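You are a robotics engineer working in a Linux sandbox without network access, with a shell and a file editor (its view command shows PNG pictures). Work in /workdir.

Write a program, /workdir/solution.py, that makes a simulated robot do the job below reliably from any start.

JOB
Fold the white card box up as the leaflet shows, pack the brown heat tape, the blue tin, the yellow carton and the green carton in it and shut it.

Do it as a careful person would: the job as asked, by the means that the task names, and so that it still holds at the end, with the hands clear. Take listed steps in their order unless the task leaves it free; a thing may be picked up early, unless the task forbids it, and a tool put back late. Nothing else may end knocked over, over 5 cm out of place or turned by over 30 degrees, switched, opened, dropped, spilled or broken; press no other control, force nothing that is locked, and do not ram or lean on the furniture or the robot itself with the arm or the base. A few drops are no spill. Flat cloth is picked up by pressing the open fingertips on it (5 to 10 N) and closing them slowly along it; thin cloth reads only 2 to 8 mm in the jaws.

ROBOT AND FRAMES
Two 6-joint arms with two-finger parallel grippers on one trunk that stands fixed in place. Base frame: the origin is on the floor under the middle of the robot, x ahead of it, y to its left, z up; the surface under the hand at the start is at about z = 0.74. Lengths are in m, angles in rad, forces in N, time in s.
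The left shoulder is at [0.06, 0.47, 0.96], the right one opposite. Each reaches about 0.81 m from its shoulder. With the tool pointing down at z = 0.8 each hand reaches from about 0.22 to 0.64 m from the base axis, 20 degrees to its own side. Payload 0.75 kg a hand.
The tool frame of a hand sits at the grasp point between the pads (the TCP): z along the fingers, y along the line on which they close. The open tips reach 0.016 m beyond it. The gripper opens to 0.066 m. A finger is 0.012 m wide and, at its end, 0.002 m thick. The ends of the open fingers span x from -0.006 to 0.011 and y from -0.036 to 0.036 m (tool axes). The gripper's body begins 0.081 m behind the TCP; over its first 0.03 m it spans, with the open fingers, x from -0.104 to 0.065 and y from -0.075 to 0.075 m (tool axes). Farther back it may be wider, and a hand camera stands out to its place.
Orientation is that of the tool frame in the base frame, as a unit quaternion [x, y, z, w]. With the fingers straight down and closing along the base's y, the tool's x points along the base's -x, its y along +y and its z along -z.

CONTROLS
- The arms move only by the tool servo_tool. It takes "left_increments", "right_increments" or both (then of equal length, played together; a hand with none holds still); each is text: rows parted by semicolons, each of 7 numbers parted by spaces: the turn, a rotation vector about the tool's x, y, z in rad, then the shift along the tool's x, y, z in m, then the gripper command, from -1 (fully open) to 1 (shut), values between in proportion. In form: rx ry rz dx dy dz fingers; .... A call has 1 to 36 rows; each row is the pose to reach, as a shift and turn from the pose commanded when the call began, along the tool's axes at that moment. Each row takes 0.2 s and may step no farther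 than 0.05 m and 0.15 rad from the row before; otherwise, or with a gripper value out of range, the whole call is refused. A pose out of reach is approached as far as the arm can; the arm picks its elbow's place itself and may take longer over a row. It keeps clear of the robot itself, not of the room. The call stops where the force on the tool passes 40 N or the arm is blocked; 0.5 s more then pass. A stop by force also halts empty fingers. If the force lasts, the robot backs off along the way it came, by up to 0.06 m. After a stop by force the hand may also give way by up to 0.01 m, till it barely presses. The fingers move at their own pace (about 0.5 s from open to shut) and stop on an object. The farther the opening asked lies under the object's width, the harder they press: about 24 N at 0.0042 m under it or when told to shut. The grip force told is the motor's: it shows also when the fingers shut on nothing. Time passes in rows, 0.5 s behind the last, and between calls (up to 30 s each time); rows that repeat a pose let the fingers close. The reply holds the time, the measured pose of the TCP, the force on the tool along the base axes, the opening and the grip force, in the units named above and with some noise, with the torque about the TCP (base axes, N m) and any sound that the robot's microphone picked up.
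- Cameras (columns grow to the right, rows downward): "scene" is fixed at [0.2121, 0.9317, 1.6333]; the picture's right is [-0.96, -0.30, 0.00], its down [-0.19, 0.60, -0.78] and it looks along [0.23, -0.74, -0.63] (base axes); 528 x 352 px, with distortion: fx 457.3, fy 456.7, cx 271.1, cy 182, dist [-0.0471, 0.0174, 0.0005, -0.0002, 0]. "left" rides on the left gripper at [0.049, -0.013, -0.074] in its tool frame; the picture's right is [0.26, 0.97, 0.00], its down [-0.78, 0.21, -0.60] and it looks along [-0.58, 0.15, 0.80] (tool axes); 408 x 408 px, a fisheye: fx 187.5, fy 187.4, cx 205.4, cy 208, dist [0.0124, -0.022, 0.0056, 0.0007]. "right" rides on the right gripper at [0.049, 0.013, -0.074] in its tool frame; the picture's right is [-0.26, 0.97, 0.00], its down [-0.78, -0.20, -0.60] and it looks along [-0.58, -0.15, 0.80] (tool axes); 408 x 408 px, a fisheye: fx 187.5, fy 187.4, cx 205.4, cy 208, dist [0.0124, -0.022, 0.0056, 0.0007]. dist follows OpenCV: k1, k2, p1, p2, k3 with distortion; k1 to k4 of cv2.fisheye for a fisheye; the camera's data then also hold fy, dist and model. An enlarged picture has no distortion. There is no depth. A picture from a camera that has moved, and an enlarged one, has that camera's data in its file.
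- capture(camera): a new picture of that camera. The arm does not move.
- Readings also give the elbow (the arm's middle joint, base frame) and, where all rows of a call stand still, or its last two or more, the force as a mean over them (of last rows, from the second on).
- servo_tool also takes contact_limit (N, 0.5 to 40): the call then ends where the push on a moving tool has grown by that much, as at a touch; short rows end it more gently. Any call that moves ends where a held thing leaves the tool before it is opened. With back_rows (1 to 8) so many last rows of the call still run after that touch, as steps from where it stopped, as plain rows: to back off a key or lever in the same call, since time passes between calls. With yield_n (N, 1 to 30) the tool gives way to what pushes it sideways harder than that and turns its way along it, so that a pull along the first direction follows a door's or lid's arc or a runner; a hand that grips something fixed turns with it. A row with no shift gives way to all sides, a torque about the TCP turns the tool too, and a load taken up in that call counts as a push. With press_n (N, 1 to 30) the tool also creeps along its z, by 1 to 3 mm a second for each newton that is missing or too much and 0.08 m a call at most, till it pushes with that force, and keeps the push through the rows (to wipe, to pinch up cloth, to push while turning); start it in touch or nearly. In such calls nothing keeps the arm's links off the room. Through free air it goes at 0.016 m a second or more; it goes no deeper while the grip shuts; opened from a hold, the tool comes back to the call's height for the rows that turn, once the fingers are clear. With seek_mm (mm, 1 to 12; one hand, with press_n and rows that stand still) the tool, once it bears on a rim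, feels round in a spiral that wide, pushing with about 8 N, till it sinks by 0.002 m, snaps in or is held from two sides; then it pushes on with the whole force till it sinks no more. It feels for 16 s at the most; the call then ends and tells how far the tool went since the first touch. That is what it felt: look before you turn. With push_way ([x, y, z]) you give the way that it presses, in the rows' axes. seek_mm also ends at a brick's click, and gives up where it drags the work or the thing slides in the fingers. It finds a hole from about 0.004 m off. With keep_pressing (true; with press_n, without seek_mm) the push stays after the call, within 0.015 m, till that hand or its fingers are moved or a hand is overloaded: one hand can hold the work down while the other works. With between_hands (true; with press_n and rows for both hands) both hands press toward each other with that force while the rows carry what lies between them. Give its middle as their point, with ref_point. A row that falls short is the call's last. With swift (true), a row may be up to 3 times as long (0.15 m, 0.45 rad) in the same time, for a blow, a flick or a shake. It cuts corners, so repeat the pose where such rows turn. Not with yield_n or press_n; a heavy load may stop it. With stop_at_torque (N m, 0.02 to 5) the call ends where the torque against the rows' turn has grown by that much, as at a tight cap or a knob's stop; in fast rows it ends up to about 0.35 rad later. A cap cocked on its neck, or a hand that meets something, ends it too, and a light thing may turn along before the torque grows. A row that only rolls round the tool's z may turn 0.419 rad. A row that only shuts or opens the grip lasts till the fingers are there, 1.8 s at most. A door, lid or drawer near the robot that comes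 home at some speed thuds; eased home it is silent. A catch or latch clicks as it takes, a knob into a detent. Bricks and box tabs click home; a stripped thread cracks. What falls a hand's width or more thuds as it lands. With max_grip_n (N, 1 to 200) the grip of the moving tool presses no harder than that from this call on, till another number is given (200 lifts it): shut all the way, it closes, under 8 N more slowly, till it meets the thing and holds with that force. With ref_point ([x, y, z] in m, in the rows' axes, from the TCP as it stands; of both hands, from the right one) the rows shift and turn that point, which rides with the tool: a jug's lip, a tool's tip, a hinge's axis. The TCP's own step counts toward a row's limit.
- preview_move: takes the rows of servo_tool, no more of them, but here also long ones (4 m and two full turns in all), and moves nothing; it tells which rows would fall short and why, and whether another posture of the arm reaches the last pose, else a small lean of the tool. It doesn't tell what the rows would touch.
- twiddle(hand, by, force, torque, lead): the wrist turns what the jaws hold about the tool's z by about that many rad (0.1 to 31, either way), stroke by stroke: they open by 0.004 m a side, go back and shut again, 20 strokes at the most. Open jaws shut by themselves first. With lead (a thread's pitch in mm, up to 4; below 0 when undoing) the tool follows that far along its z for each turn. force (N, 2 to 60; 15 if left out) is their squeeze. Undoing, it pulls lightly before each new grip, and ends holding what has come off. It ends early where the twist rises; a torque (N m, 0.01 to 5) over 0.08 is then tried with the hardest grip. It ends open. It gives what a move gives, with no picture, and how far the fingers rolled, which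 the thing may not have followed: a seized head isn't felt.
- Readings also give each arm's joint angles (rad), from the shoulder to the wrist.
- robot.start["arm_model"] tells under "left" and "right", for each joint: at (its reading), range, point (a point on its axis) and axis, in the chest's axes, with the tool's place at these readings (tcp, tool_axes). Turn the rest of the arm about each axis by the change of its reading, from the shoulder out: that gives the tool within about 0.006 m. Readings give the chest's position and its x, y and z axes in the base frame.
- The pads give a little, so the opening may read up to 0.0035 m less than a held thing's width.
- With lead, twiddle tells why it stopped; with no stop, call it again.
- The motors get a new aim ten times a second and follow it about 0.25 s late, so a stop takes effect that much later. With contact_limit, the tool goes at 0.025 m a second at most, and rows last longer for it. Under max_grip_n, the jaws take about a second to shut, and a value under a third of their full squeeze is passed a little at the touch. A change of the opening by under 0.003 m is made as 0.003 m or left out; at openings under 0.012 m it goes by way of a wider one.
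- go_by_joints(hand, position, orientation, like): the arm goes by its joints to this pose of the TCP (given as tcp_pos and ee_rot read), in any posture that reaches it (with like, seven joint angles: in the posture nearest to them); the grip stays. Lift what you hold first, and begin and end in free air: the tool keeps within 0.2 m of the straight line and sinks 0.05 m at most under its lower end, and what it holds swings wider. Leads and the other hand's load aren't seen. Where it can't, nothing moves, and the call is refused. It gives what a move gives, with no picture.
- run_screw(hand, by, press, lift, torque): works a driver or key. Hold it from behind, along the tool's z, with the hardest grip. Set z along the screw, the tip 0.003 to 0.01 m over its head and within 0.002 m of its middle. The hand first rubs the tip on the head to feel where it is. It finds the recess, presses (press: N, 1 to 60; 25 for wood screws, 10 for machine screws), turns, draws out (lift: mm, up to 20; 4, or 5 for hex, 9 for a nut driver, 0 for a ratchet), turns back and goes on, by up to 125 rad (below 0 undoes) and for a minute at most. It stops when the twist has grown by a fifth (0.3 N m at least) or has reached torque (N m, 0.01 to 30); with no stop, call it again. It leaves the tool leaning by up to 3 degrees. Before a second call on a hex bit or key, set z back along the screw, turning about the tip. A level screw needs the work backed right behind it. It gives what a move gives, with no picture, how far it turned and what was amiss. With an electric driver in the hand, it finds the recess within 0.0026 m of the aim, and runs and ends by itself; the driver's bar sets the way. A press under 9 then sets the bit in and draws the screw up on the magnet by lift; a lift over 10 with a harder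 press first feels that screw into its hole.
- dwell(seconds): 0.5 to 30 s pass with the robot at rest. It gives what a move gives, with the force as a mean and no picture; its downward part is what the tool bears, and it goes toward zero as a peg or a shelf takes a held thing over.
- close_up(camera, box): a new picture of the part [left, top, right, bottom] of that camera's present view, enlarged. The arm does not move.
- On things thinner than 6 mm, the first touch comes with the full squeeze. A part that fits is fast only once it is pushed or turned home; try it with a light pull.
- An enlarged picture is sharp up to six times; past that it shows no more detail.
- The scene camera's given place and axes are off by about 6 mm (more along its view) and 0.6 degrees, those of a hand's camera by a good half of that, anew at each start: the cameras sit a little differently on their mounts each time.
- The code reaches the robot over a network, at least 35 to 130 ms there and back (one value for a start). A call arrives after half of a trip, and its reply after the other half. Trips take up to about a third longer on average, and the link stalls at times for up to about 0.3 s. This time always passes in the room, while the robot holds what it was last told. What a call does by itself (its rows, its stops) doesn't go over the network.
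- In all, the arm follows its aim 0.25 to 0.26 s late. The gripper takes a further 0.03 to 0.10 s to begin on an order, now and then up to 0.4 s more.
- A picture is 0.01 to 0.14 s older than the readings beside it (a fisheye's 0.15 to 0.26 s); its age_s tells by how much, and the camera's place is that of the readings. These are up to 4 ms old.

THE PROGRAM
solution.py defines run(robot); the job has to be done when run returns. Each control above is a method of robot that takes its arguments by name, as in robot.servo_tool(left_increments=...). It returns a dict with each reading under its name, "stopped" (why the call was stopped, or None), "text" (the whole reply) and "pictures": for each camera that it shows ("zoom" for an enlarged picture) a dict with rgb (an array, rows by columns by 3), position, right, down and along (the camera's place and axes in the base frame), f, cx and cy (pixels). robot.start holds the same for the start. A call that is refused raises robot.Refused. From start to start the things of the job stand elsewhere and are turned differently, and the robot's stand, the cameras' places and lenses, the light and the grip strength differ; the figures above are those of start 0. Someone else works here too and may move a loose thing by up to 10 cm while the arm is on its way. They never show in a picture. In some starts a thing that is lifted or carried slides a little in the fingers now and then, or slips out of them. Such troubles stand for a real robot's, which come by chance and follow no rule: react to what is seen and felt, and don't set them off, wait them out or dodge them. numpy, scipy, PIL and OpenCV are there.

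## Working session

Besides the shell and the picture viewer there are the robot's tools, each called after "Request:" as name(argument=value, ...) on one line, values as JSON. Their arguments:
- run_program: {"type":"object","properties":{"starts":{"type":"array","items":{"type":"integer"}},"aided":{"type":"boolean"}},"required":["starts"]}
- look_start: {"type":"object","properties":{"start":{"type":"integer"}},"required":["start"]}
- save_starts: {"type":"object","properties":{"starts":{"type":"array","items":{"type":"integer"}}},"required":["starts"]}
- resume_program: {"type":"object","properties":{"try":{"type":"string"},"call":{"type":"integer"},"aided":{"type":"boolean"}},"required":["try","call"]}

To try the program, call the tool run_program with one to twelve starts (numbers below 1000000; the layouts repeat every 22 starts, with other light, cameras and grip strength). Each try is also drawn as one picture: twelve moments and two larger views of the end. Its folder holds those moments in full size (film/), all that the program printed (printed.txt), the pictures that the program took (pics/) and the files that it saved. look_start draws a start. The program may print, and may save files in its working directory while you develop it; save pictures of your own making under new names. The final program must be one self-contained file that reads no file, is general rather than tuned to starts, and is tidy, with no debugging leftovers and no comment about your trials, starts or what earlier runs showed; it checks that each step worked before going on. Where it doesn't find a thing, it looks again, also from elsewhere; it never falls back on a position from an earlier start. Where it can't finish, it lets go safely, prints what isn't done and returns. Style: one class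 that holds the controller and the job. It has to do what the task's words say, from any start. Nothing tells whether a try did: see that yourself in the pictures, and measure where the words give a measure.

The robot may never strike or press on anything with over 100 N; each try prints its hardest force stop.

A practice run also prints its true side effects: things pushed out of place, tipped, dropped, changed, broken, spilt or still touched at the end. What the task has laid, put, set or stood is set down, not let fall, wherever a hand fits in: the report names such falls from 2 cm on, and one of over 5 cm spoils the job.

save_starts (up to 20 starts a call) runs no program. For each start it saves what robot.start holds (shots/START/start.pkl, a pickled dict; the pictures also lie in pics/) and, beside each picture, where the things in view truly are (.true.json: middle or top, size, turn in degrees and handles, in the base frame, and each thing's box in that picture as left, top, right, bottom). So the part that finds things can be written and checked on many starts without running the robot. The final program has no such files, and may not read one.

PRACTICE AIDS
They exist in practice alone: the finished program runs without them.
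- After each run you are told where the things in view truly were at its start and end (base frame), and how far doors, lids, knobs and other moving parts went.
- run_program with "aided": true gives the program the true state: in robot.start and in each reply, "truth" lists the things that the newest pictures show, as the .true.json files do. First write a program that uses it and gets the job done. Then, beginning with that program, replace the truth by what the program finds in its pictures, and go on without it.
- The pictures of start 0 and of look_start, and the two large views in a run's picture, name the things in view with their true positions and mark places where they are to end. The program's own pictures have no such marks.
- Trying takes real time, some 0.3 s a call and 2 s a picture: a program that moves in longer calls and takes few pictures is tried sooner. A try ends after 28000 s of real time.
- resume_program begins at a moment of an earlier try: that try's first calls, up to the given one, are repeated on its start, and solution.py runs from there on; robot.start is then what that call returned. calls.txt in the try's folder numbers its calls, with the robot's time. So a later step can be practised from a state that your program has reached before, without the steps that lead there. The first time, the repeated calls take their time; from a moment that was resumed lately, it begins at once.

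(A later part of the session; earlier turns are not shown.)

```bash
cd /workdir; ls; wc -l src/*.py
```

```text
__pycache__
dev
exp
mk.sh
pics
runs
shots
solution.py
src
start0
tmp
   438 src/a_base.py
   511 src/b_ctrl.py
   877 src/c_job.py
   147 src/dev.py
  1973 total
```

```bash
cd /workdir; cat src/c_job.py
```

```text
    # ------------------------------------------------------------ getting about

    def planned(self, hand):
        return self.true_tool(hand, self.plan[hand])[0]

    def at(self, tip, R):
        """Tool pose with the middle of the fingertips at a point; both given in the box's frame."""
        return self.box() @ pose(R, np.asarray(tip, float) - R @ TIP)

    def leaning(self, hand, lean):
        """Tool axes for a hand that leans to its own side, with its camera on that side."""
        return axes((0, -SIDE[hand] * np.sin(lean * DEG), -np.cos(lean * DEG)), SIDE[hand] * Y)

    def reach(self, hand, target, opening, hold=0):
        """Go through free air to a pose, by way of a height that clears the box."""
        top = max(apply(frame, np.c_[o, 0 * o[:, 0]])[:, 2].max() for frame, o in zip(self.frames(), PANELS.outline))
        start, end = (self.lifted(hand, T, max(top + 0.03, TABLE_Z + 0.07) - apply(T, TIP)[2]) for T in (self.planned(hand), target))
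        self.travel(hand, [(start, self.asked[hand]), (end, opening), (target, opening)], hold)

    def arrive(self, hand, target, opening, hold=1):
        """Reach a pose close to the box, and make up what the arm lacks of it."""
        self.reach(hand, target, opening, hold)
        self.settle(hand, within=2 * MM, tries=1, hold=hold)

    def lifted(self, hand, tool, by):
        """A tool pose raised by so much, and drawn towards the shoulder where it would else be out of reach."""
        tool = shift(max(by, 0) * Z) @ tool
        arm = apply(tool, -0.2 * Z) - self.arm[hand].point[1]
        return shift(-max(np.linalg.norm(arm) - WRIST_REACH, 0) * 1.1 * unit(arm * (1, 1, 0))) @ tool

    def let_go(self, hand):
        """Take the push and the squeeze off a hand and lift it."""
        opening = max(self.opening[hand] + 5 * MM * (self.reply[hand + '_grip_force'] > 3), self.asked[hand])
        start = self.planned(hand)
        eased = [(start, opening, self.push[hand] * t) for t in (0.6, 0.3, 0)]
        self.move(speed=0.1, **{hand: eased + [self.lifted(hand, start, 50 * MM)]})

    def stand_by(self, hand):
        """Park a hand. It always comes in the same way, so its readings there tell which pose a stop has left commanded."""
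        if self.push[hand].any():
            self.let_go(hand)
        q = self.parking[hand]
        if np.abs(self.plan[hand] - q).max() > 1e-6:
            self.reach(hand, self.true_tool(hand, q + 3 * DEG)[0], self.asked[hand])
            self.play({hand: [(q + t * DEG, self.asked[hand], np.zeros(3)) for t in (3, 1.5, 0)]}, hold=2)
            reading = forward(self.arm[hand], self.q[hand])[0]
            drift = reading @ inv(self.parked.setdefault(hand, reading))
            off = np.linalg.norm(gap(reading, self.parked[hand]).reshape(2, 3), axis=1)
            self.note_drift(hand, off)
            if hand in self.interrupted and (off > (5 * MM, 0.8 * DEG)).any():
                self.aim[hand] = drift @ self.aim[hand]
            self.interrupted.discard(hand)

    def overlook(self, hand, ahead=0.0):
        """Bring a hand's camera high over the table, turned forward by this angle."""
        self.stand_by(OTHER[hand])
        R = turn(-Y * ahead * DEG) @ turn(-X * SIDE[hand] * 12 * DEG) @ axes(-Z, -X)
        self.reach(hand, pose(R, (0.41 + 0.003 * ahead, 0.04 + SIDE[hand] * 0.07, TABLE_Z + 0.22)), JAW_MAX, hold=3)

    def hold_down(self, hand, u, v, lean, opening, force):
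        """Press the box to the table with the open fingertips, unless the hand does so already."""
        if self.push[hand].any():
            return
        R = self.leaning(hand, lean)
        height = CARD / 2 - ((finger_corners(1, opening)[:4] - TIP) @ R[2]).min()
        self.reach(hand, self.at((u, v, height + 60 * MM), R), opening, hold=2)
        self.look(hand)
        on = self.at((u, v, height), R)
        self.move(speed=0.08, **{hand: shift(5 * MM * Z) @ on})
        self.move(speed=0.02, hold=1, **{hand: [on, (on, opening, -force * Z)]})

    # ------------------------------------------------------------ trying till it has worked

    def until(self, what, done, step, creases=(), tries=4):
        """Repeat a step, which is told the number of the attempt, till it is seen to have worked."""
        for attempt in range(tries):
            if done():
                return
            try:
                self.keep_place()
                step(attempt)
            except Setback as setback:
                print(f'{what}: {setback}')
                self.recover(creases)
        if not done():
            raise Trouble(f'{what} did not work')

    def withdraw(self):
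        self.carrying = False
        for hand in HANDS:
            if apply(self.tool(hand), TIP)[2] < TABLE_Z + 0.13:
                self.let_go(hand)
        for hand in HANDS:
            self.stand_by(hand)

    def recover(self, creases):
        """Take the hands away and see anew how the box lies."""
        self.withdraw()
        for name in creases:
            self.expect(name, self.fold(name), 25)
        self.find_box()

    def find_box(self):
        for hand, ahead in (('left', 0), ('right', 0), ('left', 15), ('right', -15)):
            try:
                self.overlook(hand, ahead)
                self.look(hand, ANYWHERE)
                return self.stand_by(hand)
            except Setback:
                continue
        raise Trouble('the box cannot be found')

    def calibrate(self, hand):
        """Learn a hand's errors from pictures of the flat blank and of its own fingertips."""
        side = SIDE[hand]
        self.overlook(hand)
        self.learn_white(self.look(hand, ANYWHERE))
        centre = np.array([0.35, 0.03 + side * 0.06, TABLE_Z + 0.095])
        for yaw, tilt, offset in ((0, (0, 0), (0, 0, 0)), (0.6, (-0.5, 0.4), (-0.03, 0, -0.02)), (-1.5, (-0.5, -0.1), (0.07, -0.05, -0.02))):
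            R = turn((side * tilt[0], tilt[1], 0)) @ turn(Z * side * yaw) @ axes(-Z, -X)
            self.travel(hand, [(pose(R, centre + np.multiply(offset, (1, side, 1))), JAW_MAX)], hold=3)
            if yaw == 0:
                self.fit_fingers(hand, make_view(self.robot.close_up(camera=hand, box=[110, 110, 310, 310])['pictures']['zoom']))
            self.look(hand, 0)

    def get_bearings(self):
        for hand in HANDS:
            for attempt in range(4):
                known = self.x.copy(), self.cov.copy()
                try:
                    self.calibrate(hand)
                    break
                except Setback:
                    self.x, self.cov = known
            else:
                raise Trouble('the blank cannot be found')
        try:
            self.overlook('left')
            self.look('left', 0)
        except Setback:
            self.find_box()

    # ------------------------------------------------------------ sliding the box

    def lies_at(self, place, within):
        off = gap(self.box(), place)
        return abs(off[0]) < within and abs(off[1]) < 1.5 * within and abs(off[5]) < 8 * within

    def keep_place(self):
        if self.place is not None and not self.lies_at(self.place, 11 * MM):
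            self.withdraw()
            self.slide_box(self.place)

    def slide_box(self, place):
        """Slide the box under the fingertips of both hands to a working place."""
        spots = {'left': (-0.02, 0.03, CARD / 2), 'right': (0.045, -0.2, CARD / 2)}

        def touch(hand, box, up=0.0, force=0.0, way=0):
            R = self.leaning(hand, 14)
            return pose(R, apply(box, spots[hand]) + (up + MM) * Z - R @ TIP), 4 * MM, force * (0.35 * way - Z)

        def drag(attempt):
            for hand in HANDS:
                self.reach(hand, *touch(hand, self.box(), 60 * MM)[:2], hold=2)
            self.look('left')
            start, force = self.box(), 6 + attempt
            self.move(speed=0.08, **{h: touch(h, start, 5 * MM) for h in HANDS})
            self.move(speed=0.02, hold=1, **{h: [touch(h, start), touch(h, start, 0, force)] for h in HANDS})
            steps = 1 + int(max(np.linalg.norm(gap(touch(h, start)[0], touch(h, place)[0])) for h in HANDS) / (8 * MM))
            beyond = about(apply(place, -0.085 * Y), Z, np.clip(0.4 * gap(start, place)[5], -4 * DEG, 4 * DEG)) @ place
            path = [blend(start, beyond, t) for t in np.linspace(0, 1, steps + 1)[1:]]
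            ways = {h: unit(apply(beyond, spots[h]) - apply(start, spots[h]) + 1e-6) for h in HANDS}
            self.move(speed=0.1, hold=2, **{h: [touch(h, box, 0, force, ways[h]) for box in path] for h in HANDS})
            self.note('dragged', 'left'); self.note('dragged', 'right')
            self.x[SLOT['box'][[0, 1, 5]]] = *place[:2, 3], rotvec(place)[2]
            self.move(speed=0.12, hold=3, **{h: [touch(h, beyond, 0, force * t) for t in np.linspace(1, -0.2, 7)]
                                             + [(touch(h, place, 110 * MM)[0], JAW_MAX)] for h in HANDS})
            self.look('left', 10 * MM)

        self.place = None
        self.until('sliding the box', lambda: self.lies_at(place, 6 * MM), drag, tries=6)
        self.place = place
        for hand in HANDS:
            self.stand_by(hand)

    # ------------------------------------------------------------ working at a crease

    def crease(self, name, along=0.0, towards=Y, lean=0.0):
        """A frame on a crease of the blank as it lies on the table: x leads out over the flat panel, z is up.

        The hand's camera is to be on the side of the box's direction `towards`, and the hand leans that way."""
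        i = PANELS.index[name]
        way = PANELS.way[i]
        frame = self.box() @ pose(np.c_[way, np.cross(Z, way), Z], PANELS.pivot[i])
        facing = np.sign(frame[:3, 1] @ self.box()[:3, :3] @ towards)
        return SimpleNamespace(frame=frame @ shift(facing * along * Y), outer=facing, inner=-facing,
                               upright=axes((0, -facing * np.sin(lean * DEG), -np.cos(lean * DEG)), facing * Y))

    def footed(self, crease, roll, opening, finger, out, height):
        """Tool pose rolled over the crease, with one fingertip this far out from it and this high."""
        R = turn(-Y * roll * DEG) @ crease.upright
        place = out * X - R @ (TIP + finger * opening / 2 * Y)
        place[2] = height - (finger_corners(finger, opening)[:4] @ R[2]).min()
        return crease.frame @ pose(R, place)

    def lever_up(self, hand, name, width, start, attempt, high, **how):
        """One stroke: a finger pins the card inside the crease, the other grips the panel's rim and rolls it up.

        The pinning finger has to press harder than the jaws squeeze, or it slides. The roll starts slowly,
        so that the other finger bites as it leaves the table. Each attempt grips a little differently."""
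        inset, low, squeeze = 10 * MM, (-4, -4.7, -3.5)[attempt % 3], (11, 13)[attempt % 2]
        press = squeeze + 4

        def rim(roll, angle):
            corner = turn(-Y * angle * DEG) @ (width, 0, -CARD / 2) - (-inset, 0, CARD / 2)
            across, _, up = turn(Y * roll * DEG) @ corner
            return across - 0.095 * max(up, 0), up

        def pinned(roll, opening, height=CARD / 2):
            return self.footed(crease, roll, opening, crease.inner, -inset - MM, height)

        def stroke(roll, force=press):
            angles = np.arange(roll, roll + 90)
            opening = rim(roll, angles[np.argmin([abs(rim(roll, a)[1] - rim(low, start)[1]) for a in angles])])[0]
            return pinned(roll, opening - MM), opening - 9 * MM, -force * Z

        def beside(roll, off, height):
            return self.footed(crease, roll, opening, crease.outer, opening - inset + off, height), opening

        crease, opening = self.crease(name, **how), rim(low, start)[0]
        if np.linalg.norm(gap(self.planned(hand), beside(-7, 6 * MM, 25 * MM)[0])[:3]) > 30 * MM:
            self.reach(hand, *beside(-7, 6 * MM, 25 * MM), hold=2)
            self.look(hand)
            crease = self.crease(name, **how)
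        self.move(speed=0.06, hold=1, **{hand: [beside(-7, 6 * MM, height * MM) for height in (22, 9, 6)]})
        self.settle(hand, within=MM)
        self.note('hover ' + name, hand)
        self.move(speed=0.02, hold=1, firm=True, **{hand: [beside(-7, 5 * MM, -CARD / 2), beside(-6, -MM, -CARD / 2)]
                                                    + [(pinned(low - 0.3, opening), opening, -force * Z) for force in (0, 7, press)]})
        self.move(speed=0.07, hold=2, firm=True, grip=squeeze, **{hand: stroke(low)})
        self.note('squeezed ' + name, hand, opening)
        rolls = np.r_[np.linspace(low, 0, 11)[1:], np.linspace(4, high, 7)]
        self.move(speed=0.07, firm=True, grip=squeeze, **{hand: [stroke(roll) for roll in rolls]})
        self.note('top', hand, stroke(high)[1] + 9 * MM)
        widths = np.linspace(self.opening[hand], opening + 8 * MM, 6)
        self.move(speed=0.1, hold=2, grip=squeeze, **{hand: [stroke(roll, 10) for roll in np.linspace(high, 9, 4)[1:]]
                                                      + [(pinned(8, w), w, -force * Z) for w, force in zip(widths, (7, 4, 2, 0, 0, 0))]
                                                      + [pinned(6, widths[-1], 5 * MM), pinned(0, widths[-1], 35 * MM)]})

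    def lift_rim(self, hand, names, width, **how):
        """Lever a flat panel (the last of these creases) till its rim stays far enough off the table to be caught."""
        def slope():
            return sum(self.fold(name) for name in names)

        def stroke(attempt):
            self.lever_up(hand, names[0], width, max(slope(), 0), attempt, **how)
            for name in names:
                self.expect(name, 10 / len(names), 7)
            self.look(hand, least=0.68)

        self.until(f'lifting the {names[-1]} panel', lambda: slope() > 8, stroke, names, tries=10)

    def swing(self, hand, name, links, shapes, rest, torque, opening, hold, dwell=0, **how):
        """Carry a raised rim round with the pad of the outer finger, through these angles of its creases and back."""
        roll, depth = -10, 10 * MM

        def stop(angles, back=0.0, effort=1.0):
            headings = np.cumsum(angles) * DEG
            ways = np.c_[np.cos(headings), 0 * headings, np.sin(headings)]
            normal = np.cross(ways[-1], Y)
            rim = links @ ways - normal * CARD / 2
            slant = max(headings[-1], (84.4 + roll) * DEG)
            dip = min(depth, (rim[2] + CARD / 2 - 0.5 * MM) / np.sin(slant))
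            out, _, height = rim - dip * np.array([np.cos(slant), 0, np.sin(slant)])
            bent = np.clip((angles[0] - shapes[0][0]) / (shapes[-1][0] - shapes[0][0]), 0, 1)
            force = normal * torque * np.sqrt(bent) / (np.sum(links) - depth) - ways[-1] * np.interp(headings[-1] / DEG, (35, 70), (3, 0))
            return self.footed(crease, roll, opening, crease.outer, out + back, height), opening, effort * crease.frame[:3, :3] @ force

        crease = self.crease(name, **how)
< truncated lines 281-610 >
...self.fold('back') + self.fold('lid') < 160:
            self.bring_lid()
            self.tuck_flap()
        else:
            on = self.at((0, 0.054, 0.0395), axes(-Z, -X))
            self.arrive('left', shift(35 * MM * Z) @ on, 0.03)
            self.move(speed=0.02, hold=3, left=[on, (on, None, -10 * Z)])
        self.let_go('left')
        for name, angle in (('back', 88), ('lid', 93), ('flap', 86), ('wing+', 92), ('wing-', 92)):
            self.expect(name, angle, 3)
        self.overlook('left')
        try:
            self.look('left', 6 * MM, least=0.62)
        except Setback:
            for name, angle in (('back', 48), ('lid', 42), ('flap', 72)):
                self.expect(name, angle, 10)
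            raise Setback('it has sprung open')

    # ------------------------------------------------------------ the things to pack

    def find_items(self):
        """Look over the table, from one place after another, till all the things to pack have been seen."""
        best = {item.name: 0.0 for item in self.items}
        for hand, ahead in (('left', 22), ('right', 22), ('left', 0), ('right', 0), ('left', -15), ('right', 35)):
            self.overlook(hand, ahead)
            view = self.picture(hand)
            for item in self.items:
                place, fill = self.see_item(view, item, np.array([0.48, 0.05, TABLE_Z]), 0.36)
                self.tell(item, place, fill)
                if fill > best[item.name]:
                    item.pose, best[item.name] = self.resting(place), fill
            if min(best.values()) > 0.5:
                break
        missing = [name for name, fill in best.items() if fill < 0.33]
        if missing:
            raise Trouble(f'the {missing[0]} cannot be found')
        self.free_x = max(self.free_x, *(item.pose[0, 3] for item in self.items))

    def resting(self, place):
        """A thing's pose with its foot on the box's floor or on the table, whichever is under it."""
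        inside = covers(0, apply(inv(self.box()), place[None, :3, 3]))[0]
        return shift((TABLE_Z + inside * CARD - place[2, 3]) * Z) @ place

    def grasp(self, place, heading, lean, height=4 * MM):
        """Tool pose at a thing in this place, leaning towards the heading, where the hand's camera is."""
        R = turn(Z * heading) @ turn(Y * lean * DEG) @ axes(-Z, X)
        return pose(R, place[:3, 3] + (height + 5 * MM * np.sin(lean * DEG)) * Z - R @ TIP)

    def room(self, hand, tool, opening, item):
        """How much room a hand has in this pose among the box, the other things and the stands behind them."""
        if not in_reach(self.arm[hand], tool):
            return -np.inf
        fingers, body = apply(tool, finger_points(opening)), apply(tool, HAND_BODY)
        frames, others = self.frames(), [other for other in self.items if other is not item]
        return min(distance_to_box(frames, fingers[fingers[:, 2] > TABLE_Z + 0.012]), distance_to_box(frames, body) - 6 * MM,
                   body[:, 2].min() - TABLE_Z - 0.02, self.free_x + 0.04 - (body[:, 0] - 0.55 * (body[:, 2] - TABLE_Z)).max(),
                   *(distance_to_item(other, fingers) for other in others))

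    def best_hold(self, item, start, goal, carried):
        """The hand, and its heading and lean at the start and at the goal, that leave most room; None if there is none."""
        def costs(hand, place, heading, opening):
            rooms = {lean: self.room(hand, self.grasp(place, heading, lean, height), opening, item) for lean in leans}
            return {lean: abs(lean - 12) / 2 + 6 * max(6 - room / MM, 0) for lean, room in rooms.items() if room > 0}

        options = []
        leans, height = (range(0, 31, 6), 4 * MM) if carried else (range(0, 46, 9), ITEM_HEIGHT)
        openings = item.width + np.array([14, 6]) * MM if carried else (item.span, item.span)
        for hand in HANDS:
            home = np.arctan2(*(self.arm[hand].point[1] - start[:3, 3])[1::-1])
            headings = home + np.arange(-3, 4) * 20 * DEG
            if carried and not item.round:
                headings = rotvec(start)[2] + np.array([0, np.pi])
            for heading in (h for h in headings if abs(wrap(h - home)) < 110 * DEG):
                turned = rotvec(goal)[2] + SIDE[hand] * np.pi / 2 if carried else heading
                starts = costs(hand, start, heading, openings[0])
                ends = costs(hand, goal, turned, openings[1]) if starts else {}
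                options += [SimpleNamespace(cost=starts[a] + ends[b] + abs(a - b) + 8 * abs(wrap(heading - turned)), hand=hand,
                                            heading=heading, turned=turned, lean=a, end=b, height=height, opening=openings[0])
                            for a in starts for b in ends if not carried or abs(a - b) < 7]
        return min(options, key=lambda option: option.cost, default=None)

    def see_again(self, hand, item, near):
        """Where a thing lies that should be near this pose. Glare can hide it, so the camera may try another side."""
        here, seen = self.planned(hand), []
        for roll in (0, 35, -35):
            if roll:
                self.travel(hand, [(self.lifted(hand, here @ pose(turn(Z * roll * DEG)), 15 * MM), JAW_MAX)], hold=3)
            seen.append(self.see_item(self.picture(hand), item, near[:3, 3], 0.04))
            self.tell(item, *seen[-1])
            if not 0.1 < seen[-1][1] < 0.5:
                break
        place, fill = max(seen, key=lambda found: found[1])
        if fill < 0.35:
            raise Setback('it is not where it was')
        return place

    def approach(self, item, hold):
        """Bring a hand down to a thing, after a close look has shown that it still lies there."""
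        hand = hold.hand
        self.note_plan(item, hold)
        self.stand_by(OTHER[hand])
        self.reach(hand, self.lifted(hand, self.grasp(item.pose, hold.heading, hold.lean), 45 * MM), JAW_MAX, hold=3)
        place = self.see_again(hand, item, item.pose)
        turned = 0 if item.round else wrap(2 * rotvec(place @ inv(item.pose))[2]) / 2
        if np.linalg.norm(gap(place, item.pose)[:3]) > 12 * MM or abs(turned) > 12 * DEG:
            raise Setback('it has been moved')
        item.pose, hold.heading = place, hold.heading + turned
        self.move(speed=0.06, hold=1, **{hand: (self.grasp(place, hold.heading, hold.lean, 23 * MM), hold.opening)})
        self.settle(hand, within=1.5 * MM)
        self.move(speed=0.04, hold=1, **{hand: self.grasp(place, hold.heading, hold.lean, hold.height)})
        self.settle(hand, within=2 * MM, tries=1)
        self.note('at', hand)

    def leave(self, hand, item, place):
        """Lift a hand off a thing, and see where that has come to lie."""
        start = self.planned(hand)
        self.move(speed=0.08, hold=3, **{hand: [start, self.lifted(hand, start, 45 * MM), (self.lifted(hand, start, 60 * MM), JAW_MAX)]})
        item.pose = self.see_again(hand, item, place)

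    def free_track(self, item, step):
        """Whether a thing can slide so far without meeting the box, the other things or what lies around."""
        x, y, _ = item.pose[:3, 3] + step
        if x > self.free_x or not min(-0.16, item.pose[1, 3]) <= y <= max(0.25, item.pose[1, 3]):
            return False
        track = np.concatenate([item_rim(item, shift(t * step) @ item.pose) for t in np.linspace(0.3, 1, 6)])
        return (all(distance_to_item(other, track) > 3 * MM for other in self.items if other is not item)
                and distance_to_box(self.frames(), track + CARD / 2 * Z) > 2 * MM)

    def shove(self, item, suits):
        """Slide a thing under the fingertips to the nearest free place that suits."""
        ways = [turn(Z * angle) @ X for angle in np.arange(0, 360, 15) * DEG]
        for step in (far * way for far in np.arange(0.015, 0.17, 0.01) for way in ways):
            goal = shift(step) @ item.pose
            hold = self.free_track(item, step) and suits(goal) and self.best_hold(item, item.pose, goal, carried=False)
            if hold:
                break
        else:
            raise Trouble(f'there is no free place for the {item.name}')
        self.approach(item, hold)
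        start, end = self.planned(hold.hand), self.grasp(goal, hold.heading, hold.end, hold.height)
        push = 2 * unit(step) - 5 * Z
        self.move(speed=0.05, hold=2, **{hold.hand: [(start, None, -5 * Z), (blend(start, end, 0.1), None, push), (end, None, push)]})
        self.note('shoved', hold.hand)
        self.leave(hold.hand, item, goal)

    def check_hold(self, hand, item):
        if not -6 * MM < self.opening[hand] - item.width < 5 * MM:
            raise Setback('it is not in the fingers')

    def carry(self, item, goal, hold):
        """Take a thing, carry it just over the height of the box's walls, and set it down at the goal."""
        hand, in_box = hold.hand, inv(self.box()) @ goal
        self.approach(item, hold)
        self.play({hand: [(self.plan[hand], 0, np.zeros(3))]}, hold=6, max_grip_n=ITEM_GRIP)
        self.note('gripped', hand, item.width)
        self.check_hold(hand, item)
        self.carrying = True
        start, over = (shift((TABLE_Z + CARRY - place[2, 3]) * Z) @ place for place in (item.pose, goal))
        path = [self.grasp(start, hold.heading, hold.lean), self.grasp(over, hold.turned, hold.end)]
        u, v, _ = apply(inv(self.box()), item.pose[:3, 3])
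        if u > 0.1 and v < -0.06:
            beside = shift(self.box()[:3, :3] @ (0.125 - u, -0.05 - v, 0)) @ start
            path.insert(1, self.lifted(hand, self.grasp(beside, rotvec(goal)[2] + SIDE[hand] * 115 * DEG, max(hold.lean, hold.end)), 0))
        in_hand = apply(inv(self.tool(hand)), item.pose[:3, 3])
        in_hand[1] = 0
        higher = shift(self.miss(hand)[2] * Z)
        self.move(speed=0.1, hold=3, grip=ITEM_GRIP, **{hand: [higher @ stop for stop in path]})
        self.check_hold(hand, item)
        view = self.look(hand)
        held, fill = self.see_item(view, item, apply(self.tool(hand), in_hand), 0.015)
        self.tell(item, held, fill)
        slid = apply(inv(self.tool(hand)), held[:3, 3])[0] - in_hand[0]
        if fill > 0.4 and abs(slid) > 4 * MM:
            in_hand[0] += slid
        goal = self.box() @ in_box
        down = self.grasp(goal, hold.turned, hold.end)
        down = shift(goal[:3, 3] - apply(down, in_hand)) @ down
        self.move(speed=0.05, hold=1, grip=ITEM_GRIP, **{hand: [shift(40 * MM * Z) @ down, shift(22 * MM * Z) @ down]})
        self.settle(hand, within=1.2 * MM, max_grip_n=ITEM_GRIP)
        self.move(speed=0.03, hold=2, grip=ITEM_GRIP, **{hand: [down, (down, 0, -2 * Z)]})
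        self.note('down', hand)
        self.carrying = False
        self.move(speed=0.03, hold=3, **{hand: (down, item.width + 6 * MM)})
        self.leave(hand, item, goal)

    def bring(self, what, item, done, move):
        """Move a thing till it is where it is wanted, finding everything anew if it gets lost on the way."""
        def step(attempt):
            try:
                move(item)
            except Setback as setback:
                print(f'{what}: {setback}')
                self.withdraw()
                self.find_box()
                self.find_items()

        self.until(what, lambda: done(item), step, tries=8)

    def clear_way(self, places):
        """Set aside the things that lie where the blank or the fingers will be at these working places."""
        poses = [blend(a, b, t) for a, b in zip([self.box()] + places, places) for t in np.linspace(0.2, 1, 5)]
        swept = np.concatenate([apply(box, RIMS.at) for box in poses] + [apply(box, FINGER_SPOTS) for box in places])
        for item in self.items:
            self.bring(f'setting the {item.name} aside', item, lambda item: distance_to_item(item, swept) > 3 * MM,
                       lambda item: self.shove(item, lambda place: distance_to_item(item, swept, place) > 10 * MM))

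    def inside(self, item, place):
        u, v = np.abs(apply(inv(self.box()), item_corners(item, place))[:, :2] - (0, -5 * MM)).max(0)
        return u < 70 * MM and v < 63 * MM

    def slot(self, item):
        """The free place in the box that is nearest to the one meant for a thing."""
        steps = sorted(((u, v) for u in np.arange(-0.07, 0.071, 0.005) for v in np.arange(-0.07, 0.071, 0.005)), key=np.linalg.norm)
        for step in steps:
            goal = self.box() @ shift((*(item.slot + step), CARD / 2))
            place = goal @ pose(turn(Z * np.pi / 2))
            if self.inside(item, place) and all(distance_to_item(other, item_rim(item, place)) > 2 * MM for other in self.items if other is not item):
                return goal
        raise Trouble(f'there is no room in the box for the {item.name}')

    def packed(self, item):
        """In its place in the box, or in the box where the fingers cannot get at it."""
        return self.inside(item, item.pose) and (np.linalg.norm(gap(item.pose, self.slot(item))[:2]) < 12 * MM
                                                 or not self.best_hold(item, item.pose, self.slot(item), carried=True))

    def pack_item(self, item):
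        def handy(place):
            nearby = [shift(5 * MM * way) @ place for way in (X, -X, Y, -Y)]
            return all(self.best_hold(item, start, goal, carried=True) for start in nearby)

        goal = self.slot(item)
        hold = self.best_hold(item, item.pose, goal, carried=True)
        if hold:
            self.carry(item, goal, hold)
        else:
            self.shove(item, handy)

    def pack(self):
        self.find_items()
        for item in self.items:
            self.bring(f'packing the {item.name}', item, self.packed, self.pack_item)
        for hand in HANDS:
            self.stand_by(hand)

    # ------------------------------------------------------------ the job

    def prepare_table(self):
        self.get_bearings()
        self.places = [pose(turn(Z * yaw * DEG), (0.379, y, TABLE_Z + CARD / 2)) for y, yaw in ((0.063, -5), (0.105, 0), (0.06, -5))]
        self.find_items()
        self.clear_way(self.places)
        self.slide_box(self.places[0])

    def make_lid(self):
        self.slide_box(self.places[1])
        self.crease_lid()
        self.slide_box(self.places[2])
        self.place = None
        self.until('raising the back wall', lambda: self.fold('back') > 22, self.raise_back, ['back', 'lid'])

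    def shut(self):
        self.until('shutting the lid', lambda: self.fold('back') > 80 and self.fold('back') + self.fold('lid') > 174,
                   self.shut_lid, ['back', 'lid', 'flap'])

    def steps(self):
        return [('making room', self.prepare_table), ('folding the sides', self.fold_sides), ('folding the ears', self.fold_ears),
                ('folding the front wall', self.fold_front), ('folding the back wall and the lid', self.make_lid),
                ('packing', self.pack), ('shutting the box', self.shut)]
```

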